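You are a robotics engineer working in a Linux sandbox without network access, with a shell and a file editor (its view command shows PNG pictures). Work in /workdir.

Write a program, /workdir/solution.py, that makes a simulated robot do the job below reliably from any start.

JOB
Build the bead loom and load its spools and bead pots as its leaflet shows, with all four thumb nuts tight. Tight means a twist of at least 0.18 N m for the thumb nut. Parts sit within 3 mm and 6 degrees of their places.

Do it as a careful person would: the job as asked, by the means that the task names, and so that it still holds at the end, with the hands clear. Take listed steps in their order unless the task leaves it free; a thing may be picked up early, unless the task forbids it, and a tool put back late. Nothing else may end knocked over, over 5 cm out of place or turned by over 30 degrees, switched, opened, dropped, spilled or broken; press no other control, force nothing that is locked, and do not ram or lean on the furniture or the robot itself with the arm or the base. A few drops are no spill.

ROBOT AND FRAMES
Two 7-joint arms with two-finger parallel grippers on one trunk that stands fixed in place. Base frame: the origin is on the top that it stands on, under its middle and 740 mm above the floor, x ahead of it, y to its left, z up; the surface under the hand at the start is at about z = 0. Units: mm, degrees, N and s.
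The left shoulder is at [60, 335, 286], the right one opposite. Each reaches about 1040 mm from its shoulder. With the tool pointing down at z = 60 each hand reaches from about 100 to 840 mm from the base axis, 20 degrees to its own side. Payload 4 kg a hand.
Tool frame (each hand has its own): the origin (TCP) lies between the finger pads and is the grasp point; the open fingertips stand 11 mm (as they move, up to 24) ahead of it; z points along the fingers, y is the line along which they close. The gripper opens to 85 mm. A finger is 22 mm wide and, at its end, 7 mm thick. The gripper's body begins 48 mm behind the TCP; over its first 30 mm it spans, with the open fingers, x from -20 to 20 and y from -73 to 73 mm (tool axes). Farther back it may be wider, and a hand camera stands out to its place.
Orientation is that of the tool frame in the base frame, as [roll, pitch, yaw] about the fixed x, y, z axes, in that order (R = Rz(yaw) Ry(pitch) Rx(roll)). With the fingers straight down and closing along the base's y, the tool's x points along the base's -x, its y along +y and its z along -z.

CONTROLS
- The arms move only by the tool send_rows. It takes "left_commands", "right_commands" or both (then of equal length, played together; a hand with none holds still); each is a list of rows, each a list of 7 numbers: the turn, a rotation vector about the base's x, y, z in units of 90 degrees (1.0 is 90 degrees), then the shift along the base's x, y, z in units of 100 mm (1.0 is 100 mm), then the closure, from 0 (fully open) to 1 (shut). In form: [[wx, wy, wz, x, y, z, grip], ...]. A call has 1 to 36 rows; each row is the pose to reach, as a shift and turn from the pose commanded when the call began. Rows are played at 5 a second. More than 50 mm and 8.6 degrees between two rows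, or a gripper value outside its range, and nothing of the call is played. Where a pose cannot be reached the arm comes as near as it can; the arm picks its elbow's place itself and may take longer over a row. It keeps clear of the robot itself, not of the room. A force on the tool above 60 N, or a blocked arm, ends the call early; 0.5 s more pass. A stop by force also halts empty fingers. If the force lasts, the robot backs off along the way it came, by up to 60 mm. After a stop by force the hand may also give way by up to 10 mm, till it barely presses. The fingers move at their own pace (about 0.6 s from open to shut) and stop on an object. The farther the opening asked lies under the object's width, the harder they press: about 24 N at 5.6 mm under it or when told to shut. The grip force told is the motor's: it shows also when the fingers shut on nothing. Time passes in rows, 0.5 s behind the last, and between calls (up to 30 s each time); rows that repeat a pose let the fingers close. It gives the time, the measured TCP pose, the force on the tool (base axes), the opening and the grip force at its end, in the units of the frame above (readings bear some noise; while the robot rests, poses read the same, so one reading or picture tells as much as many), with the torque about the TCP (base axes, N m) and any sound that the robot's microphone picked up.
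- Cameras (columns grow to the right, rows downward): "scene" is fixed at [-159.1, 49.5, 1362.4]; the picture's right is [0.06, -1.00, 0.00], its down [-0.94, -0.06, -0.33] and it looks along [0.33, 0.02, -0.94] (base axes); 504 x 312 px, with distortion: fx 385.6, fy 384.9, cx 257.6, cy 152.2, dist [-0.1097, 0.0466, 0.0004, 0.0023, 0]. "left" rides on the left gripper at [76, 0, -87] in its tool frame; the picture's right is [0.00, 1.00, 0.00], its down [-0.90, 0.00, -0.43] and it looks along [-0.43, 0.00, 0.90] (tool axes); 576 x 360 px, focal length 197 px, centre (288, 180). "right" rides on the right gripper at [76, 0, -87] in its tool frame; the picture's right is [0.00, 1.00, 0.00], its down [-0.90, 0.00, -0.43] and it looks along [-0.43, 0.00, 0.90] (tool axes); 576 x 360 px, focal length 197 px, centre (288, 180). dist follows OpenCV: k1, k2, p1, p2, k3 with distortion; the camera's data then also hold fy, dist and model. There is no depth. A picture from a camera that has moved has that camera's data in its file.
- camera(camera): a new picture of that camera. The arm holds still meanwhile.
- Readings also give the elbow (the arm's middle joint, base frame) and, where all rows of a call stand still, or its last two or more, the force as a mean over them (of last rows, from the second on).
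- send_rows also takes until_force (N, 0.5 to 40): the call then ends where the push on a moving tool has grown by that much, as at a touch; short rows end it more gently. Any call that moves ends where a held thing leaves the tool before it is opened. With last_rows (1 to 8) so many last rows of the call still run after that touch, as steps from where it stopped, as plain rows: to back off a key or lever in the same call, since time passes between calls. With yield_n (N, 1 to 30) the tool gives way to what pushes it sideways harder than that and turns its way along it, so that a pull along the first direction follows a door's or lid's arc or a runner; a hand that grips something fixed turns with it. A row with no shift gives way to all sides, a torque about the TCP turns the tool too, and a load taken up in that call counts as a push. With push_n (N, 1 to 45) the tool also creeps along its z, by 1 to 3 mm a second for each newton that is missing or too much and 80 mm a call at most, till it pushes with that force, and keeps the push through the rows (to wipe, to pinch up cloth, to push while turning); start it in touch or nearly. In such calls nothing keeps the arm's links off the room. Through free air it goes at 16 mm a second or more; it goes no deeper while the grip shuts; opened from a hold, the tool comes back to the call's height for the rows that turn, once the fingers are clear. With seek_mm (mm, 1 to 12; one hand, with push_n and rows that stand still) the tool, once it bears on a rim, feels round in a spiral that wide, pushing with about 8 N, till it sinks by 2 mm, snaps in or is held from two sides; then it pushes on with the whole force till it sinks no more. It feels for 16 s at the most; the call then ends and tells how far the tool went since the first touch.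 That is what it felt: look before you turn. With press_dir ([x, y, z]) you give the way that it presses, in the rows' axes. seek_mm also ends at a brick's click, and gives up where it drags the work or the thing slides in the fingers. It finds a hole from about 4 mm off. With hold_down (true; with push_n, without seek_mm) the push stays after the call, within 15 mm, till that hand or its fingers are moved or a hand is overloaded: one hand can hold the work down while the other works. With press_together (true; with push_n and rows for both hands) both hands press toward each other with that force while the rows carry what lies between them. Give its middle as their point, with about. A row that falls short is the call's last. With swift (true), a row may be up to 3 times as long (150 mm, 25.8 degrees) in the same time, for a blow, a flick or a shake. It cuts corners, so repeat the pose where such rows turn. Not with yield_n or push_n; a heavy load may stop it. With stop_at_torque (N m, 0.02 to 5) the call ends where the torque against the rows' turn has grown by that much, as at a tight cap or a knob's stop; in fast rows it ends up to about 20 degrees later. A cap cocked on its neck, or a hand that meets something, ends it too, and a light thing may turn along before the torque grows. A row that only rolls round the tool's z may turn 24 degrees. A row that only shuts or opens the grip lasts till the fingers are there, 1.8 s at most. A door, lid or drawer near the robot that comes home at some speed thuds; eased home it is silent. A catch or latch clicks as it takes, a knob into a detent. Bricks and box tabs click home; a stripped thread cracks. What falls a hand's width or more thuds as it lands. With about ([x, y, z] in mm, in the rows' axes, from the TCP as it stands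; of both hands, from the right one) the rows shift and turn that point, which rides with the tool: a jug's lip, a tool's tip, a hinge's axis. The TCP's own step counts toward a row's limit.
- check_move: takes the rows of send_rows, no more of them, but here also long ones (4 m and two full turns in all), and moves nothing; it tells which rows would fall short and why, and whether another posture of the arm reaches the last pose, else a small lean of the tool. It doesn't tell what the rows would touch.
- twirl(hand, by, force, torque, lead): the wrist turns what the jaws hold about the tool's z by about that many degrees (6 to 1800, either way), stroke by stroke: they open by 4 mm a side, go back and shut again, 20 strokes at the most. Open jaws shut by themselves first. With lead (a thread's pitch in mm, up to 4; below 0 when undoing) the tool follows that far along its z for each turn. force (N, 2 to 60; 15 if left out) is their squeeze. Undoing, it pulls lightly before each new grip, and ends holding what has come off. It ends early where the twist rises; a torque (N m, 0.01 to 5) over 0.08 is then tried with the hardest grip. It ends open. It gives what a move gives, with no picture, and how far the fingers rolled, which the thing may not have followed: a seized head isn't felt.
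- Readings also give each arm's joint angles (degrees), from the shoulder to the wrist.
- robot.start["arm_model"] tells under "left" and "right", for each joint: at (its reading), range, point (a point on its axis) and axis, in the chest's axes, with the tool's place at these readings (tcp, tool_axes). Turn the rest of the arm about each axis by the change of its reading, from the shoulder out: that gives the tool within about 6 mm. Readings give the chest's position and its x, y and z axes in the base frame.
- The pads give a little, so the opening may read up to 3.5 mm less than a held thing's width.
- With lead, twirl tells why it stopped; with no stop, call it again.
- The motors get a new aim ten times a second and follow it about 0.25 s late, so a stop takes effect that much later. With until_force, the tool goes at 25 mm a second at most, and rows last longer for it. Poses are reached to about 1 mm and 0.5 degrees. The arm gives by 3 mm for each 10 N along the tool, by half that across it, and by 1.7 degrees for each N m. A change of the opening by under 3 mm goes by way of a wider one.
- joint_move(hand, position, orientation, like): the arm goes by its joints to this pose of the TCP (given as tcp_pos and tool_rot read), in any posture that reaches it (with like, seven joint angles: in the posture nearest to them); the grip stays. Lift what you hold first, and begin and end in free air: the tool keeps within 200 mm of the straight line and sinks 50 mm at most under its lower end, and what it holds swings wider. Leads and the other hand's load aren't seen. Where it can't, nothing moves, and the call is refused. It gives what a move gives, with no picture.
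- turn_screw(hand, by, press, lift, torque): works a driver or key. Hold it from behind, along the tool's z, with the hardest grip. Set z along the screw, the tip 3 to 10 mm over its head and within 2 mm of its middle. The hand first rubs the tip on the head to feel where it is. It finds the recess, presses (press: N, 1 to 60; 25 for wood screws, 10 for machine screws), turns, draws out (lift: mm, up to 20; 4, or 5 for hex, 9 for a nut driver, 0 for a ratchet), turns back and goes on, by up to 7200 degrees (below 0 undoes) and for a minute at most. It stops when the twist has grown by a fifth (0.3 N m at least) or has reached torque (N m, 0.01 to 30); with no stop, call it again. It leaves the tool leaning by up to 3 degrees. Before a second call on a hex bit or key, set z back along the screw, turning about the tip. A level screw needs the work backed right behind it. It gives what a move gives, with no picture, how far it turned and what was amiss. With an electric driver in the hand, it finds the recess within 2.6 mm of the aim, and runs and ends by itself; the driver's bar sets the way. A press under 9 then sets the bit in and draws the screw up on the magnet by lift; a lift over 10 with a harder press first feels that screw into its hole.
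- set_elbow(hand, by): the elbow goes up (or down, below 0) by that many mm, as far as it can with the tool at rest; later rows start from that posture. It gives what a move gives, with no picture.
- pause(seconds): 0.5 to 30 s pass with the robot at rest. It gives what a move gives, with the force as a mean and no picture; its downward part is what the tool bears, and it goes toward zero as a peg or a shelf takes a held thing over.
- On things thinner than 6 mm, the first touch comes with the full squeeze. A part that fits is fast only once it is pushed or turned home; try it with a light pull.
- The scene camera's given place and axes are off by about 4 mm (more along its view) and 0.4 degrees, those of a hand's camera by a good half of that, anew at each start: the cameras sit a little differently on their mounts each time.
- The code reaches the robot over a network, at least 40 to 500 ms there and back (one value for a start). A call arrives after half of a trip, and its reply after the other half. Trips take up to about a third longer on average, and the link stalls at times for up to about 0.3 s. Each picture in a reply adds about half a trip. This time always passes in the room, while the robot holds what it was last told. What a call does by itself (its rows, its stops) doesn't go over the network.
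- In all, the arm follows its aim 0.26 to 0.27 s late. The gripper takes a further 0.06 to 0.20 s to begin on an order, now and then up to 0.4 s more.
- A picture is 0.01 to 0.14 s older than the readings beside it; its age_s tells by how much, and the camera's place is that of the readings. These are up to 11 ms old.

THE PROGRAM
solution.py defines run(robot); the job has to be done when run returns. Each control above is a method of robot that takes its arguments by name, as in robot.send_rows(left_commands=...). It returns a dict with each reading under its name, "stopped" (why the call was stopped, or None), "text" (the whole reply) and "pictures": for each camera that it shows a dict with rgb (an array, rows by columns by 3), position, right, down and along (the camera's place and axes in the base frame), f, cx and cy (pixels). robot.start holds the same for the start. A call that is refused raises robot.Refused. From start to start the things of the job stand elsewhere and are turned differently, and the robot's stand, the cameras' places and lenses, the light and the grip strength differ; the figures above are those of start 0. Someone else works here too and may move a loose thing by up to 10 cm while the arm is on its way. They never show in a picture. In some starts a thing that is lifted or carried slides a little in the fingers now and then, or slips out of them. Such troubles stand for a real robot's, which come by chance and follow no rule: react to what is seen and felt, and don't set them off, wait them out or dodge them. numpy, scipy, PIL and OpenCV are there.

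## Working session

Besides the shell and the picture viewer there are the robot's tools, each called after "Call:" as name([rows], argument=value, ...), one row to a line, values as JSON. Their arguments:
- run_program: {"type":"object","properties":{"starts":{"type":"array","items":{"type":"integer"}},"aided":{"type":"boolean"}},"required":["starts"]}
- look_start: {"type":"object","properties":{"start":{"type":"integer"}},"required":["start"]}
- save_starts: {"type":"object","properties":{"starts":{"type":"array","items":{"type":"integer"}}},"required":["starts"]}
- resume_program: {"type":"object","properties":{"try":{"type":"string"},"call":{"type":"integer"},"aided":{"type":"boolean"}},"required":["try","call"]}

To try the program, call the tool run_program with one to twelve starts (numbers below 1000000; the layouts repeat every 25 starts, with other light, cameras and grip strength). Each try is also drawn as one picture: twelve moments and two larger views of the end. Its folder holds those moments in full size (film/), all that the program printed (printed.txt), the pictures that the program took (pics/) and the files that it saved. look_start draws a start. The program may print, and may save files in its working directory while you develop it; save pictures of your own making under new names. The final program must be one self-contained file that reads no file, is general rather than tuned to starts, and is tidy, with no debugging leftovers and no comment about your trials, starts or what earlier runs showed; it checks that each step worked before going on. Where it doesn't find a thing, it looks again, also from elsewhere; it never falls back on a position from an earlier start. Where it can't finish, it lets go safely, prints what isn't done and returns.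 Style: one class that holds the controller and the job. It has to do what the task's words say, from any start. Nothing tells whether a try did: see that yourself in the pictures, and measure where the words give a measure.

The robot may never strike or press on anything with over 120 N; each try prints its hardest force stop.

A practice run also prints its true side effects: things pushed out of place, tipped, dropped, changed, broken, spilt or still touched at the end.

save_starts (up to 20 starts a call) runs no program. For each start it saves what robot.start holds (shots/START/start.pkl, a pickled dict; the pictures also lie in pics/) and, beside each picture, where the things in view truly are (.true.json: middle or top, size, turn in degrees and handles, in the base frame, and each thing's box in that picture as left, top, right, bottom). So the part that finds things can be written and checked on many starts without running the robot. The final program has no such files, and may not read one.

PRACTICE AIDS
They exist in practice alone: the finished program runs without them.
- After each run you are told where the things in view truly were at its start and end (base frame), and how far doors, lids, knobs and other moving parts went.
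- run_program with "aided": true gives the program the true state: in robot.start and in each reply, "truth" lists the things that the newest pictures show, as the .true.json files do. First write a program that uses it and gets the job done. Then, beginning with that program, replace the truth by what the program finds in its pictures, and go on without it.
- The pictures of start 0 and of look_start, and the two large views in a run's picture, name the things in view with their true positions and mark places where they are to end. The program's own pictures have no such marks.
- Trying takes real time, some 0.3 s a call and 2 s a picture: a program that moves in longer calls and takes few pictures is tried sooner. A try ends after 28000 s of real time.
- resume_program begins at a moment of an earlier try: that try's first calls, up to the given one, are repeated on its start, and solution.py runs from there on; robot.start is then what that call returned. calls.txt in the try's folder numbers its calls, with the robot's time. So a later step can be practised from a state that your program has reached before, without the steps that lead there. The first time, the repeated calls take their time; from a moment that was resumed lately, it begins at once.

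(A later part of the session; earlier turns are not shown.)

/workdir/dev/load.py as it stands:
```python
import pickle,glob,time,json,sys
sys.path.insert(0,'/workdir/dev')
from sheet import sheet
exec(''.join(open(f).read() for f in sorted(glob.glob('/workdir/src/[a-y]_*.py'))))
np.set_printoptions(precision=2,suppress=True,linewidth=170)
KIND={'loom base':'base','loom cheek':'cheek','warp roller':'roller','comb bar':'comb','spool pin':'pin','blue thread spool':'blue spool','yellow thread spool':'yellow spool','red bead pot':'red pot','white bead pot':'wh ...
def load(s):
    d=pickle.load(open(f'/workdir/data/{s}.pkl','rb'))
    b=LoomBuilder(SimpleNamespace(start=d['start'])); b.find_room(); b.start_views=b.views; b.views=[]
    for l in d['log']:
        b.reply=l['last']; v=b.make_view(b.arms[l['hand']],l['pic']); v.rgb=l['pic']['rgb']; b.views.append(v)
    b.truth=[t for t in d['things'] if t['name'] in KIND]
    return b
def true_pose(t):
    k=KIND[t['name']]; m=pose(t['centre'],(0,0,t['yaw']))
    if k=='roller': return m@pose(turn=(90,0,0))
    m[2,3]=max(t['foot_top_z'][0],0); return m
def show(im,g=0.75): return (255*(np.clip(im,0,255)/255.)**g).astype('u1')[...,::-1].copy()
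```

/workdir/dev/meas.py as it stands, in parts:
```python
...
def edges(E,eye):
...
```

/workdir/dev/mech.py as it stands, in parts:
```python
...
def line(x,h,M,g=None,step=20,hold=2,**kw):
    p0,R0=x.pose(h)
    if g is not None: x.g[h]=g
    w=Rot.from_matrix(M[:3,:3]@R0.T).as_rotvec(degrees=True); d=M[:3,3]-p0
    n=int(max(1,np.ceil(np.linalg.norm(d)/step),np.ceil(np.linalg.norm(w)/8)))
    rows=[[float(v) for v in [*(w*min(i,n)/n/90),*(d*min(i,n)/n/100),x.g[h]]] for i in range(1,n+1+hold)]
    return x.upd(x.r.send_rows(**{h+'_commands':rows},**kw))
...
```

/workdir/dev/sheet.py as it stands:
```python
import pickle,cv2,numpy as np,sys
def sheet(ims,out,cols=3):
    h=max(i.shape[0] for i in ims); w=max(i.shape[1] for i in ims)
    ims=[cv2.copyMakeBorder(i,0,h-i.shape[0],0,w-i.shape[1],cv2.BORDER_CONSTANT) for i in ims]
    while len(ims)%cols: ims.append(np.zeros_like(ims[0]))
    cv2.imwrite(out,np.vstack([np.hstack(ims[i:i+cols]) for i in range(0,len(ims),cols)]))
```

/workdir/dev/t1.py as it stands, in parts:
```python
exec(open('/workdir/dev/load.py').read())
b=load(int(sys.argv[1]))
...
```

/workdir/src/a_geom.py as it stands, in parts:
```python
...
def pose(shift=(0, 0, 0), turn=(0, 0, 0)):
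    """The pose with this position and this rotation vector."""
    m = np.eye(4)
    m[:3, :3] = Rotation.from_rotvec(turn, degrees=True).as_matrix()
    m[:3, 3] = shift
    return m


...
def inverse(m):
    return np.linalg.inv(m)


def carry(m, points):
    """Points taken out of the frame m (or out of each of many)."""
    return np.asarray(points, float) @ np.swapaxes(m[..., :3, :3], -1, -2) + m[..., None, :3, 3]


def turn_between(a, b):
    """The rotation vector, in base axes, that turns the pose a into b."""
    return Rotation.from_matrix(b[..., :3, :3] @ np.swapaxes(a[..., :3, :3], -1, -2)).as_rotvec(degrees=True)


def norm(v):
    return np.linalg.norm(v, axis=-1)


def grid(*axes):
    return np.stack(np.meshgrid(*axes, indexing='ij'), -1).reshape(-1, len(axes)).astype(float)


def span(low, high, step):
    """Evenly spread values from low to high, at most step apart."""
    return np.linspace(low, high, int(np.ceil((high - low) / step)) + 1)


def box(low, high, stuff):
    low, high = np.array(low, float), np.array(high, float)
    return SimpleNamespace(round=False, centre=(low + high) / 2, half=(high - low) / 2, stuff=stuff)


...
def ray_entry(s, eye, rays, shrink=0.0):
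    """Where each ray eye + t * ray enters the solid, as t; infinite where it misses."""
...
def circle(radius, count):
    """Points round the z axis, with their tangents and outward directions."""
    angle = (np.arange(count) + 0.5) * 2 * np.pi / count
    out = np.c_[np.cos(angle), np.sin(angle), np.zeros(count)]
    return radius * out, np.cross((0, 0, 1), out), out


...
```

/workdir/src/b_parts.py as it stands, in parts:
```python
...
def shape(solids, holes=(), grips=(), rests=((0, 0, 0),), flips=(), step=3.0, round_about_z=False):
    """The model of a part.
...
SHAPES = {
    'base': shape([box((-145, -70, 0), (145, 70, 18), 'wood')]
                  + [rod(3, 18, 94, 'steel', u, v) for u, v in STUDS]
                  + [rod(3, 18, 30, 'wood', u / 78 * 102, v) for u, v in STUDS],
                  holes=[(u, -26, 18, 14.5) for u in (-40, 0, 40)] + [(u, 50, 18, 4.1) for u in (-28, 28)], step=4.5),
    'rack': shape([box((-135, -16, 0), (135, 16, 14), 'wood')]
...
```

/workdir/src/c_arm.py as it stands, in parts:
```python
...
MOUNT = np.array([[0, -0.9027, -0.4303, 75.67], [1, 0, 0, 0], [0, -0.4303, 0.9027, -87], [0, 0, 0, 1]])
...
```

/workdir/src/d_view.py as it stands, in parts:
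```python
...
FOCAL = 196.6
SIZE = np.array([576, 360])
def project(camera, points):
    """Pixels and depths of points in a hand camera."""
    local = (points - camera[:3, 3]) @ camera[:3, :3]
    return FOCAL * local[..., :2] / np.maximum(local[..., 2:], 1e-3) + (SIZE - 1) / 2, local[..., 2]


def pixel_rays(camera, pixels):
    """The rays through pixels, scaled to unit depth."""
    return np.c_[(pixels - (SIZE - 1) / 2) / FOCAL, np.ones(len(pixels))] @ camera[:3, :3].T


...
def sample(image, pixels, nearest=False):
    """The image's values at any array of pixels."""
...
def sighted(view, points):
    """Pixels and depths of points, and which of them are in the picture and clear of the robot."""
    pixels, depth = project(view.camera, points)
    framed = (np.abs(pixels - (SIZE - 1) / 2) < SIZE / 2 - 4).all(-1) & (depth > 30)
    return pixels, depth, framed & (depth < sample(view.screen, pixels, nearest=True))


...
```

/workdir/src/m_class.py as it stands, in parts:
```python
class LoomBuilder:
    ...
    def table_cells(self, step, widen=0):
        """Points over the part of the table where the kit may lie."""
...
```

View /workdir/v/a.png

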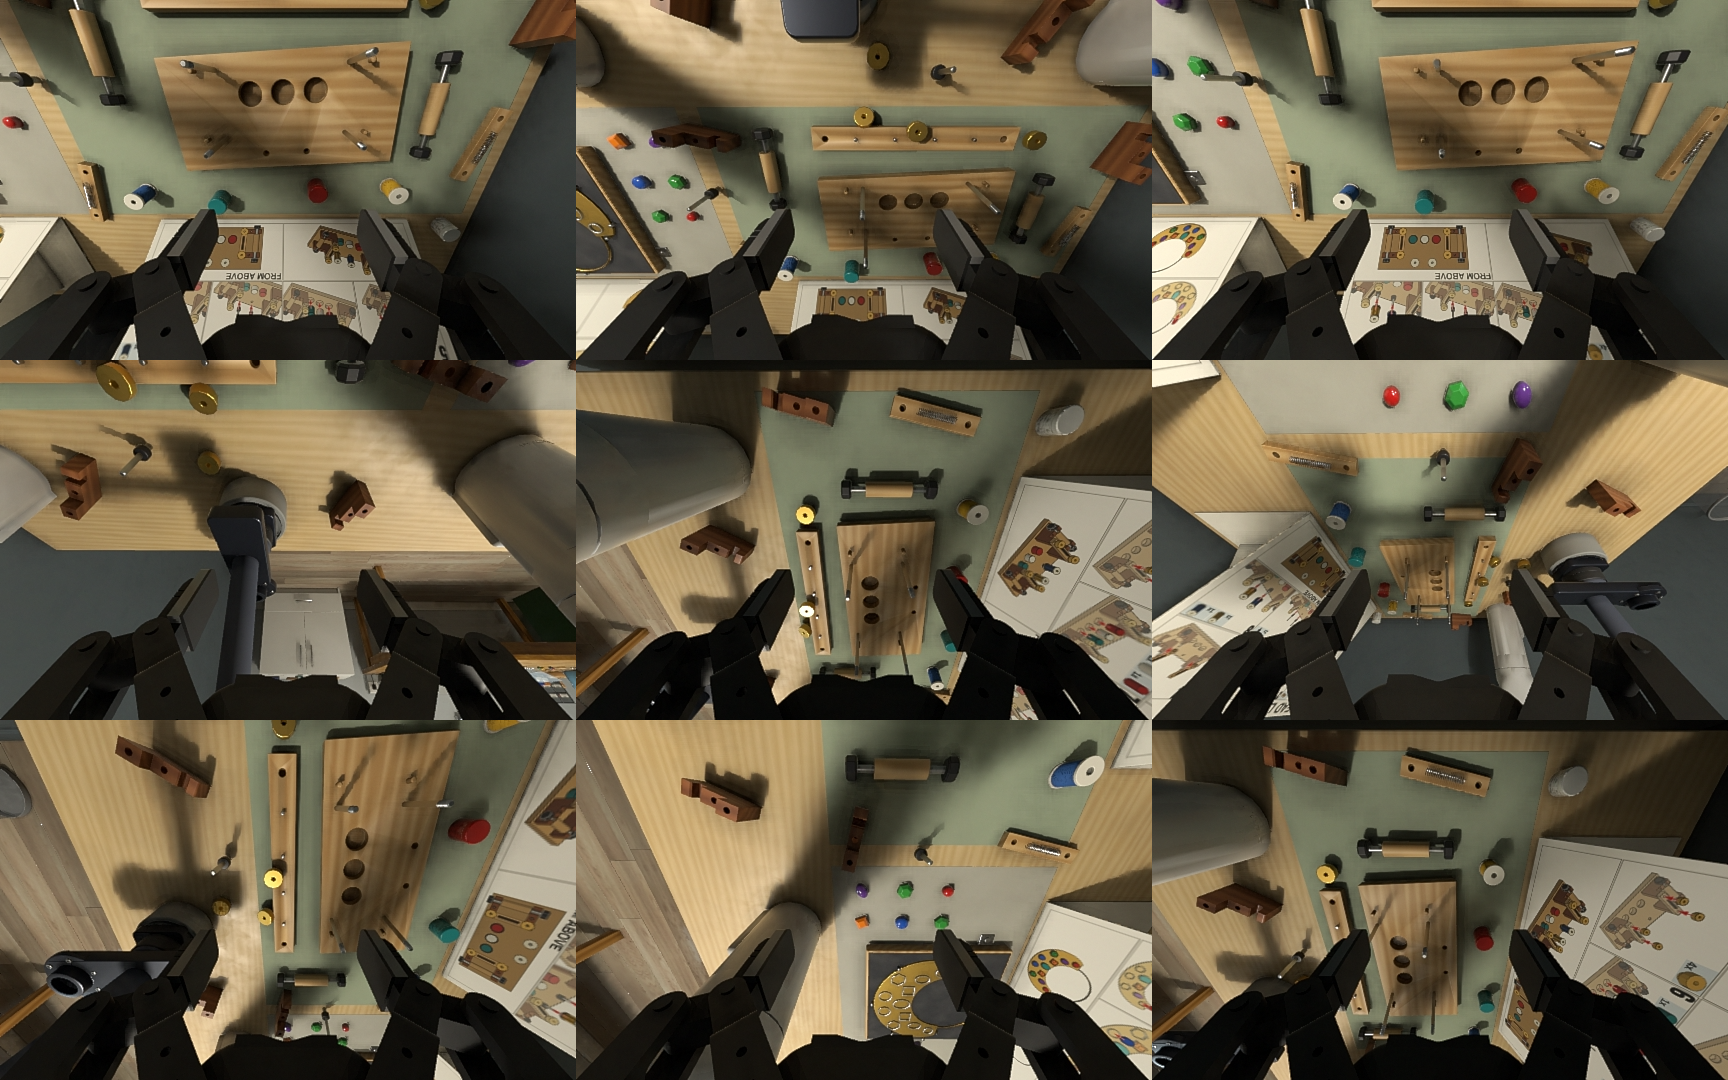

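```bash
cd /workdir && cat > src/e_fit.py <<'EOF'
# ---------------------------------------------------------------- fitting models to pictures

LYING = np.array([4, 4, 1e-3, 1e-3, 1e-3, 8])       # how far a fit may shift and turn a thing, along x, y and z
LOOSE = np.array([4, 4, 4, 10, 10, 10])


def thing(kind, where):
    return SimpleNamespace(kind=kind, pose=where, placed=False)


def middle_of(item):
    return carry(item.pose, [SHAPES[item.kind].middle])[0]


def depth_of(item, eye, rays, shrink=0.0):
    """Where rays from the eye enter each of the thing's solids."""
    turn = item.pose[:3, :3]
    return np.array([ray_entry(s, (eye - item.pose[:3, 3]) @ turn, rays @ turn, shrink) for s in SHAPES[item.kind].solids])


def hidden_by(items, eye, points, shrink):
    hidden, rays = np.zeros(len(points), bool), points - eye
    for item in items:
        offset = middle_of(item) - eye
        near = norm(np.cross(rays, offset)) < SHAPES[item.kind].radius * norm(rays)
        if near.any():
            hidden[near] |= depth_of(item, eye, rays[near], shrink).min(0) < 1
    return hidden


def outline(item, eye):
    """Points on the thing's edges and on its round parts' sides as seen from the eye, with their tangents."""
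    model = SHAPES[item.kind]
    points, along = [model.edge_points], [model.edge_along]
    local = (eye - item.pose[:3, 3]) @ item.pose[:3, :3]
    for s in model.solids:
        offset = (local - s.centre)[:2]
        if s.round and norm(offset) > s.half[0]:
            angle, z = grid(np.arctan2(*offset[::-1]) + np.arccos(s.half[0] / norm(offset)) * np.array([-1, 1]),
                            span(1 - s.half[2], s.half[2] - 1, model.step) if s.half[2] > 2 else []).T
            points.append(s.centre + np.c_[s.half[0] * np.cos(angle), s.half[0] * np.sin(angle), z])
            along.append(np.tile(Z, (len(z), 1)))
    points, along = carry(item.pose, np.vstack(points)), np.vstack(along) @ item.pose[:3, :3].T
    shown = ~hidden_by([item], eye, points, 0.15)
    return points[shown], along[shown]


def match_edges(item, view, others, reach):
    """Looks across the thing's outline for the picture's edges, up to reach pixels away."""
    eye = view.camera[:3, 3]
    points, along = outline(item, eye)
    pixels, depth, clear = sighted(view, points)
    tangent = project(view.camera, points + 0.1 * along)[0] - pixels
    scale = norm(tangent) / 0.1
    clear &= scale * depth > 0.3 * FOCAL
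    clear[clear] = ~hidden_by(others, eye, points[clear], -1.0)
    if clear.sum() < 4:
        return None
    points, pixels, depth, tangent = points[clear], pixels[clear], depth[clear], tangent[clear] / scale[clear, None] * 10
    normal = tangent[:, ::-1] * (1, -1)
    steps = np.arange(-reach - 1, reach + 1.1, 0.5)
    across = pixels[:, None] + steps[:, None] * normal[:, None]
    profile = sum(sample(view.light, across + k * tangent[:, None]) for k in (-1, 0, 1)) / 3
    slope = norm(profile[:, 2:] - profile[:, :-2])
    steps, before, here, after = steps[2:-2], slope[:, :-2], slope[:, 1:-1], slope[:, 2:]
    appeal = ((here > before) & (here >= after)) * here / (here + 0.15) * np.exp(-(steps / reach) ** 2)
    best = np.arange(len(points)), appeal.argmax(1)
    a, b, c = before[best], here[best], after[best]
    offset = steps[best[1]] + np.clip(0.25 * (a - c) / np.minimum(a - 2 * b + c, -1e-6), -0.5, 0.5)
    strength = np.clip((b - 0.03) / 0.12, 0, 1) * (appeal[best] > 0)
    pull = np.c_[FOCAL * normal, -((pixels - (SIZE - 1) / 2) * normal).sum(1)] / depth[:, None] @ view.camera[:3, :3].T
    return SimpleNamespace(view=view, points=points, pull=pull, offset=offset, strength=strength)


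def best_views(item, views, count):
    """The views that show most of the thing from nearest."""
    cloud = SHAPES[item.kind].cloud
    cloud = carry(item.pose, cloud[::len(cloud) // 40 + 1])
    worth = [np.mean(sighted(view, cloud)[2] / norm(cloud - view.camera[:3, 3])) for view in views]
    return [views[i] for i in np.argsort(worth)[::-1][:count] if worth[i] > max(worth) / 4]


def lever(matches, frame):
    """How each edge's offset changes as the points shift and turn about a frame's axes."""
    turning = np.radians(np.cross(matches.points - frame[:3, 3], matches.pull))
    return np.c_[matches.pull @ frame[:3, :3], turning @ frame[:3, :3]]


def robust_step(levers, offsets, strengths, spread, strayed, reach):
    """The step that best brings edges onto their matches, held back by the spread expected of the whole fit."""
    step = np.zeros(len(spread))
    for width in (0.6 * reach, 0.4 * reach, 0.25 * reach):
        weight = strengths / (1 + ((offsets - levers @ step) / width) ** 2) ** 2
        normal = levers.T * weight @ levers + np.diag(2 / spread ** 2)
        step = np.linalg.solve(normal, levers.T @ (weight * offsets) - 2 * strayed / spread ** 2)
    return step


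def fit(item, views, others=(), spread=LYING, reaches=(4, 3, 2, 1.5, 1.5), axes=np.eye(3)):
    """The thing, moved along and about the axes till its outline lies on the pictures' edges.
    Its support is the share of the outline that then does."""
    item, strayed = thing(item.kind, item.pose), np.zeros(6)
    item.support = item.seen = 0.0
    for reach in reaches:
        found = [m for m in (match_edges(item, view, others, reach) for view in views) if m]
        if not found:
            break
        frame = pose(middle_of(item))
        frame[:3, :3] = axes
        levers = np.vstack([lever(m, frame) for m in found])
        offsets, strengths = np.hstack([m.offset for m in found]), np.hstack([m.strength for m in found])
        step = robust_step(levers, offsets, strengths, spread, strayed, reach)
        strayed += step
        item.pose = frame @ pose(step[:3], step[3:]) @ inverse(frame) @ item.pose
        item.support = np.mean(strengths * np.exp(-((offsets - levers @ step) / 0.8) ** 2))
        item.seen = len(offsets)
    return item


def fit_mounts(items, views, others=(), reaches=(6, 4, 3, 2, 1.5, 1.5)):
    """Finds how the cameras really sit on the hands, together with the poses of things that lie on the table."""
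    arms = list({view.arm.hand: view.arm for view in views}.values())
    spread = np.r_[np.tile([2.5, 2.5, 2.5, 0.25, 0.25, 0.25], len(arms)), np.tile(LYING, len(items))]
    for reach in reaches:
        frames = [pose(middle_of(item)) for item in items]
        levers, offsets, strengths = [], [], []
        for i, item in enumerate(items):
            for m in (match_edges(item, view, [o for o in others if o is not item], reach)
                      for view in best_views(item, views, len(views))):
                if m:
                    rows = np.zeros((len(m.offset), len(arms) + len(items), 6))
                    rows[:, [arm is m.view.arm for arm in arms].index(True)] = -lever(m, m.view.camera)
                    rows[:, len(arms) + i] = lever(m, frames[i])
                    levers.append(rows.reshape(len(rows), -1))
                    offsets.append(m.offset)
                    strengths.append(m.strength / 4)
        strayed = np.zeros((len(arms) + len(items), 6))
        for k, arm in enumerate(arms):
            error = inverse(MOUNT) @ arm.mount
            strayed[k] = np.r_[error[:3, 3], turn_between(np.eye(4), error)]
        steps = robust_step(np.vstack(levers), np.hstack(offsets), np.hstack(strengths), spread, strayed.ravel(), reach)
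        steps = [pose(step[:3], step[3:]) for step in steps.reshape(-1, 6)]
        for arm, step in zip(arms, steps):
            arm.mount = arm.mount @ step
        for item, frame, step in zip(items, frames, steps[len(arms):]):
            item.pose = frame @ step @ inverse(frame) @ item.pose
        for view in views:
            view.camera = view.tool @ view.arm.mount


EOF
cat >> dev/load.py <<'EOF'
def crop(item,v,size=240,others=(),reach=1.5,pad=10,dots=True,g=0.75):
    px,_=project(v.camera,carry(item.pose,SHAPES[item.kind].cloud)); c=(px.max(0)+px.min(0))/2; s=size/((px.max(0)-px.min(0)).max()+pad)
    A=np.array([[s,0,size/2-s*c[0]],[0,s,size/2-s*c[1]]]); rgb=v.rgb if hasattr(v,'rgb') else np.exp(v.light+getattr(v,'balance',0))-10
    im=show(cv2.warpAffine(rgb.astype('f4'),A,(size,size),flags=cv2.INTER_CUBIC),g)
    m=match_edges(item,v,others,reach)
    if m and dots:
        for u,w,o in zip(project(v.camera,m.points)[0],m.strength,m.offset): cv2.circle(im,tuple(np.round(A@[*u,1]).astype(int)),1,(0,255,0) if w>0.3 and abs(o)<0.6 else (0,0,255),-1)
    return im
def mount_err(arm):
    e=inverse(MOUNT)@arm.mount; return np.r_[e[:3,3],turn_between(np.eye(4),e)]
def pose_err(a,b):
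    return np.r_[middle_of(a)-middle_of(b),turn_between(b.pose,a.pose)]
EOF
cat > dev/t2.py <<'EOF'
exec(open('/workdir/dev/load.py').read())
for s in map(int,sys.argv[1:]):
    b=load(s); T=[thing(KIND[t['name']],true_pose(t)) for t in b.truth if not t['tilt']]
    base=thing('base',T[0].pose); t=time.time()
    fit_mounts([base],b.views); 
    print(s,'base',pose_err(base,T[0])[[0,1,5]],[mount_err(a) for a in b.arms.values()],round(time.time()-t,1))
    t=time.time(); F=[fit(x,best_views(x,b.views,6)) for x in T[1:]]
    E=np.array([pose_err(f,x) for f,x in zip(F,T[1:])]); print('  mean',E[:,:2].mean(0),'sd',E[:,:2].std(0),'support',np.array([f.support for f in F]),round(time.time()-t,1))
    t=time.time(); fit_mounts([base]+F,b.views,reaches=(2,1.5,1.5))
    E=np.array([pose_err(f,x) for f,x in zip(F,T[1:])]); print('  all: mean',E[:,:2].mean(0),'sd',E[:,:2].std(0),[mount_err(a) for a in b.arms.values()],round(time.time()-t,1))
ims=[]
for f in F:
    if f.kind not in [g.kind for g in F[:[id(x) for x in F].index(id(f))]]:
        ims+=[crop(f,v,200) for v in best_views(f,b.views,3)]
sheet(ims,'/workdir/v/a.png',9)
EOF
python3 dev/t2.py 1 2 3 8
```

```text
1 base [0.14 0.04 0.11] [array([ 0.7 , -1.85, -0.27,  0.09,  0.05, -0.04]), array([ 1.98,  0.01,  1.11, -0.02,  0.12,  0.03])] 0.1
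  mean [0.27 0.21] sd [0.36 0.36] support [0.7  0.67 0.72 0.72 0.69 0.69 0.68 0.63 0.61 0.65 0.69 0.71 0.69 0.63 0.7 ] 0.4
  all: mean [0.27 0.26] sd [0.36 0.36] [array([ 0.81, -1.91, -0.68,  0.13,  0.05,  0.  ]), array([ 2.49, -0.07,  1.19, -0.03,  0.06,  0.08])] 0.4
2 base [ 0.07 -0.23 -0.02] [array([ 1.84,  0.04, -4.77,  0.02,  0.15, -0.2 ]), array([ 0., -0.,  0.,  0.,  0.,  0.])] 0.1
  mean [-0.03 -0.23] sd [0.31 0.45] support [0.84 0.83 0.85 0.84 0.77 0.81 0.78 0.76 0.89 0.81 0.8  0.81 0.81 0.74 0.57] 0.3
  all: mean [-0.03 -0.25] sd [0.3  0.45] [array([ 2.05,  0.05, -4.7 ,  0.03,  0.12, -0.22]), array([ 0., -0.,  0.,  0.,  0.,  0.])] 0.4
3 base [-0.05  0.02 -0.04] [array([-0.16,  0.99, -1.28, -0.06,  0.03,  0.04]), array([-2.03, -0.53, -0.35,  0.04, -0.11, -0.13])] 0.1
  mean [-0.04 -0.04] sd [0.3 0.3] support [0.81 0.81 0.8  0.76 0.74 0.81 0.73 0.7  0.83 0.73 0.74 0.77 0.69 0.68 0.75 0.74] 0.4
  all: mean [-0.09 -0.02] sd [0.31 0.29] [array([-0.22,  1.47, -1.45,  0.02,  0.05,  0.02]), array([-1.66, -0.47, -0.17,  0.08, -0.16, -0.16])] 0.5
8 base [ 0.43  0.14 -0.12] [array([-0.79, -0.2 ,  0.47,  0.03,  0.  , -0.  ]), array([ 0.12,  1.25,  2.18, -0.07, -0.19,  0.02])] 0.2
  mean [-0.08 -0.04] sd [0.32 0.33] support [0.7  0.71 0.72 0.76 0.67 0.73 0.73 0.7  0.72 0.73 0.71 0.67 0.59 0.72 0.73 0.71] 0.4
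  all: mean [-0.09 -0.06] sd [0.36 0.32] [array([-1.16, -0.62,  1.94,  0.12, -0.08, -0.03]), array([ 0.5 ,  1.34,  2.33, -0.04, -0.25, -0.02])] 0.5
```

View /workdir/v/a.png

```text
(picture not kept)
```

```bash
cd /workdir && cat > dev/t3.py <<'EOF'
exec(open('/workdir/dev/load.py').read())
S={}
def add(k,x): S.setdefault(k,[]).append(x)
def feat(l): return np.stack([l.mean(-1),l[...,0]-l[...,1],l[...,1]-l[...,2]],-1)
for s in range(25):
    b=load(s); T=[thing(KIND[t['name']],true_pose(t)) for t in b.truth if not t['tilt']]
    fit_mounts([T[0]],b.views); fit_mounts(T,b.views,reaches=(2,1.5))
    cells=grid(span(b.corner[0]-325,b.corner[0]-5,12),span(b.corner[1]-600,b.corner[1]-5,12),[0])
    for arm in b.arms.values():
        vs=[v for v in b.views if v.arm is arm]
        if not vs: continue
        vals=[]
        for v in vs:
            px,d,ok=sighted(v,cells); ok&=~hidden_by(T,v.camera[:3,3],cells,-2); vals.append(sample(v.light,px[ok]))
        vals=np.vstack(vals); m=np.median(vals,0); f=feat(vals); 
        print(s,arm.hand,feat(m),'per view',np.array([np.median(sample(v.light,sighted(v,cells)[0][sighted(v,cells)[2]]).mean(1)) for v in vs[:5]])) if s<6 else 0
        bal=np.median(f,0); add('mat',f-bal)
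        for v in vs:
            F=feat(v.light)-bal; eye=v.camera[:3,3]
            allc=b.table_cells(12); allc[:,2]=0; px,d,ok=sighted(v,allc); ok&=~hidden_by(T,eye,allc,-2)&(d<500)
            ok&=~((allc[:,0]>b.corner[0]-335)&(allc[:,1]>b.corner[1]-610)); add('table',sample(F,px[ok]))
            for t in T:
                px,d,ok=sighted(v,carry(t.pose,SHAPES[t.kind].cloud))
                if ok.mean()<0.9 or d.mean()>380: continue
                st=4 if t.kind=='base' else 1
                P=grid(np.arange(int(px[:,0].min()),px[:,0].max(),st),np.arange(int(px[:,1].min()),px[:,1].max(),st)); R=pixel_rays(v.camera,P)
                D=depth_of(t,eye,R,0.0); D2=depth_of(t,eye,R,0.9); k=D.argmin(0); good=np.isfinite(D2.min(0))&(D2.argmin(0)==k)
                good[good]=~hidden_by([o for o in T if o is not t],eye,eye+R[good]*D.min(0)[good,None],-1)
                for i,so in enumerate(SHAPES[t.kind].solids):
                    if (good&(k==i)).any(): add(so.stuff+('' if so.stuff not in('white','steel') else ' '+t.kind[-3:]),sample(F,P[good&(k==i)]))
S={k:np.vstack(v) for k,v in S.items()}
pickle.dump(S,open('/workdir/data/colours.pkl','wb'))
ims=[]
for k,v in S.items():
    print(f'{k:14s}',len(v),np.median(v,0),np.percentile(v,84,0)-np.median(v,0),np.median(v,0)-np.percentile(v,16,0))
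    row=[]
    for (i,j,ri,rj) in ((1,2,(-1.2,1.8),(-1,2)),(0,2,(-2.5,1.5),(-1,2))):
        H=np.histogram2d(v[:,j],v[:,i],150,[rj,ri])[0]; row.append((255*(H/H.max())**0.35).astype('u1')[::-1])
    im=cv2.cvtColor(np.hstack(row),cv2.COLOR_GRAY2BGR); cv2.putText(im,k,(3,12),0,0.45,(0,255,255),1); im[100,:]=(90,0,0); im[:,60]=(90,0,0); im[:,150+94]=(90,0,0); im[:,-1]=255; im[-1]=255; ims.append(im)
sheet(ims,'/workdir/v/a.png',5)
EOF
python3 dev/t3.py
```

```text
0 left [4.76 0.03 0.24] per view [4.61 4.79  nan]
0 right [ 4.73 -0.04  0.13] per view [4.72 4.57 4.24 4.74 4.86]
1 left [ 4.7  -0.05  0.13] per view [4.59  nan 4.65 5.04]
1 right [ 4.66 -0.06  0.13] per view [4.65 4.57 4.7  4.37 4.57]
2 left [ 4.82 -0.05  0.18] per view [4.8  4.76 4.54 4.77 4.73]
3 left [ 4.88 -0.03  0.19] per view [ nan 4.74 5.14  nan  nan]
3 right [ 4.74 -0.03  0.19] per view [4.79 4.66 4.49 4.72 4.54]
4 right [ 4.71 -0.03  0.24] per view [4.6  4.53 4.47 4.73 4.64]
5 left [ 5.   -0.01  0.18] per view [4.99 4.99 4.93 4.92  nan]
5 right [ 4.71 -0.03  0.18] per view [4.76 4.69 4.66 4.6  4.48]
mat            148195 [0. 0. 0.] [0.18 0.02 0.03] [0.43 0.01 0.01]
table          183851 [0.2  0.19 0.13] [0.23 0.02 0.03] [0.65 0.04 0.11]
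walnut         713842 [-0.76  0.45  0.22] [0.47 0.06 0.09] [0.53 0.09 0.12]
black          131933 [-1.07  0.06 -0.1 ] [0.41 0.05 0.11] [0.37 0.03 0.06]
steel pin      23558 [-0.29  0.11  0.04] [0.19 0.08 0.1 ] [0.34 0.08 0.08]
wood           518258 [-0.03  0.25  0.2 ] [0.26 0.03 0.05] [0.46 0.03 0.05]
steel ase      1297 [-0.22  0.21  0.14] [0.24 0.06 0.08] [0.31 0.15 0.26]
steel ler      36744 [-0.48  0.05 -0.09] [0.57 0.05 0.07] [0.34 0.03 0.04]
coil           63428 [-0.3   0.17  0.03] [0.39 0.06 0.12] [0.33 0.07 0.1 ]
white ool      91249 [ 0.44  0.07 -0.08] [0.17 0.01 0.02] [0.35 0.01 0.01]
yellow         32124 [-0.25  0.28  0.8 ] [0.26 0.02 0.14] [0.51 0.03 0.28]
red beads      21296 [-0.82  0.71  0.03] [0.31 0.23 0.07] [0.43 0.25 0.03]
red            42054 [-0.59  1.22 -0.02] [0.4  0.22 0.05] [0.3  0.41 0.07]
white beads    25019 [-0.04  0.06 -0.08] [0.31 0.02 0.06] [0.42 0.01 0.02]
white pot      50667 [ 0.44  0.06 -0.11] [0.12 0.01 0.01] [0.28 0.01 0.01]
teal beads     22972 [-0.71 -0.44 -0.08] [0.27 0.21 0.06] [0.33 0.19 0.04]
teal           47826 [-0.46 -0.9  -0.15] [0.24 0.26 0.02] [0.25 0.21 0.01]
blue           29919 [-0.76 -0.32 -0.51] [0.47 0.18 0.14] [0.54 0.06 0.07]
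brass          53627 [-0.5   0.23  0.53] [0.56 0.04 0.13] [0.41 0.05 0.12]
numpy/_core/fromnumeric.py:3860: RuntimeWarning: Mean of empty slice.
  return _methods._mean(a, axis=axis, dtype=dtype,
numpy/_core/_methods.py:144: RuntimeWarning: invalid value encountered in divide
  ret = ret.dtype.type(ret / rcount)
```

View /workdir/v/a.png

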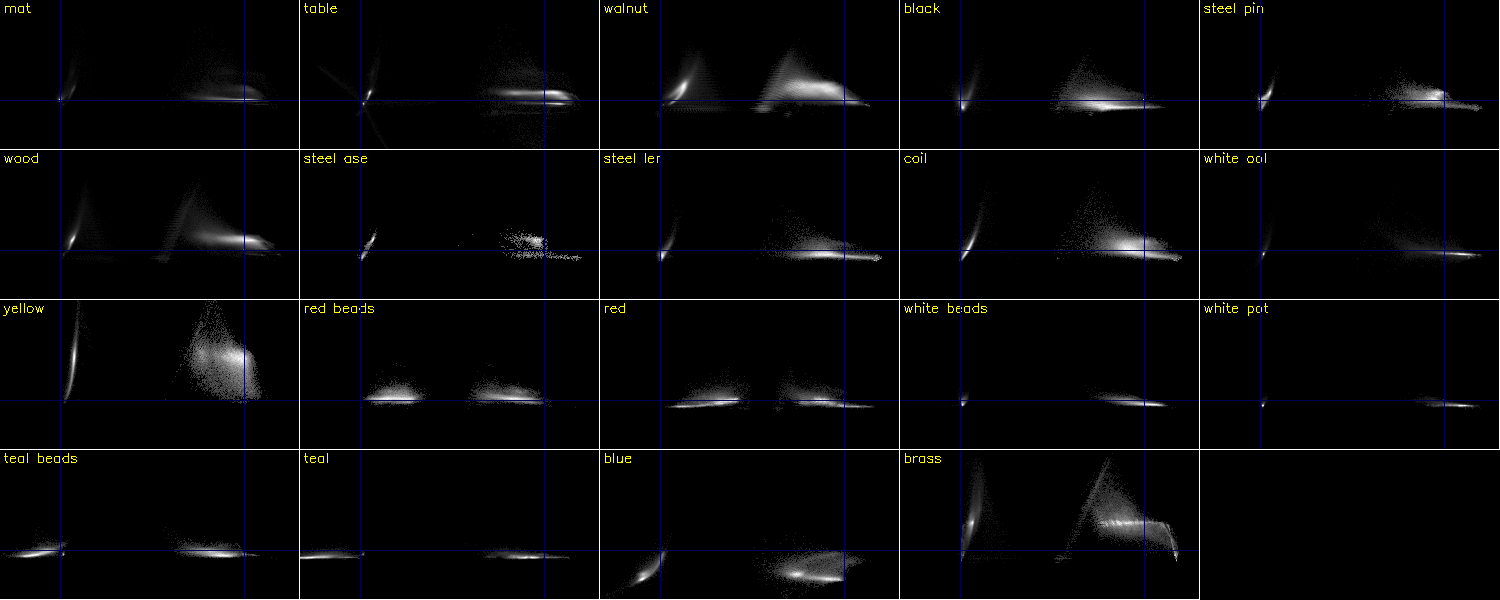

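```bash
cd /workdir && cat > dev/t4.py <<'EOF'
exec(open('/workdir/dev/load.py').read())
b=load(11); T=[thing(KIND[t['name']],true_pose(t)) for t in b.truth if not t['tilt']]
fit_mounts([T[0]],b.views); fit_mounts(T,b.views,reaches=(2,1.5))
best=[]
for L in (133,135,137,139,141):
  for W in (14,15,16):
    for H in (12,13,14,15):
        SHAPES['rack']=shape([box((-L,-W,0),(L,W,H),'wood')],step=4.5)
        r=thing('rack',pose((217,305,0),(0,0,-90))); f=fit(r,best_views(r,b.views,8),T,reaches=(3,2,1.5)); best.append((f.support,L,W,H,f))
best.sort(key=lambda x:-x[0]); print([(round(x[0],3),)+x[1:4] for x in best[:6]]); _,L,W,H,f=best[0]; print(f.pose[:3,3])
ims=[]
for v in best_views(f,b.views,5):
    P=carry(f.pose,grid(np.arange(-25,25,.2),np.arange(-150,150,.2),[H])[:,[1,0,2]]).reshape(250,1500,3)
    im=show(sample(v.rgb,project(v.camera,P)[0]))
    for u in range(-140,141,10): cv2.line(im,(750+5*u,0),(750+5*u,20 if u%50==0 else 8),(0,0,255),1)
    ims.append(im[:200])
sheet(ims,'/workdir/v/a.png',1)
EOF
python3 dev/t4.py
```

```text
[(np.float64(0.8), 139, 16, 14), (np.float64(0.795), 141, 16, 14), (np.float64(0.775), 137, 16, 14), (np.float64(0.775), 133, 16, 14), (np.float64(0.77), 135, 16, 14), (np.float64(0.768), 141, 16, 13)]
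[217.29 304.4    0.  ]
```

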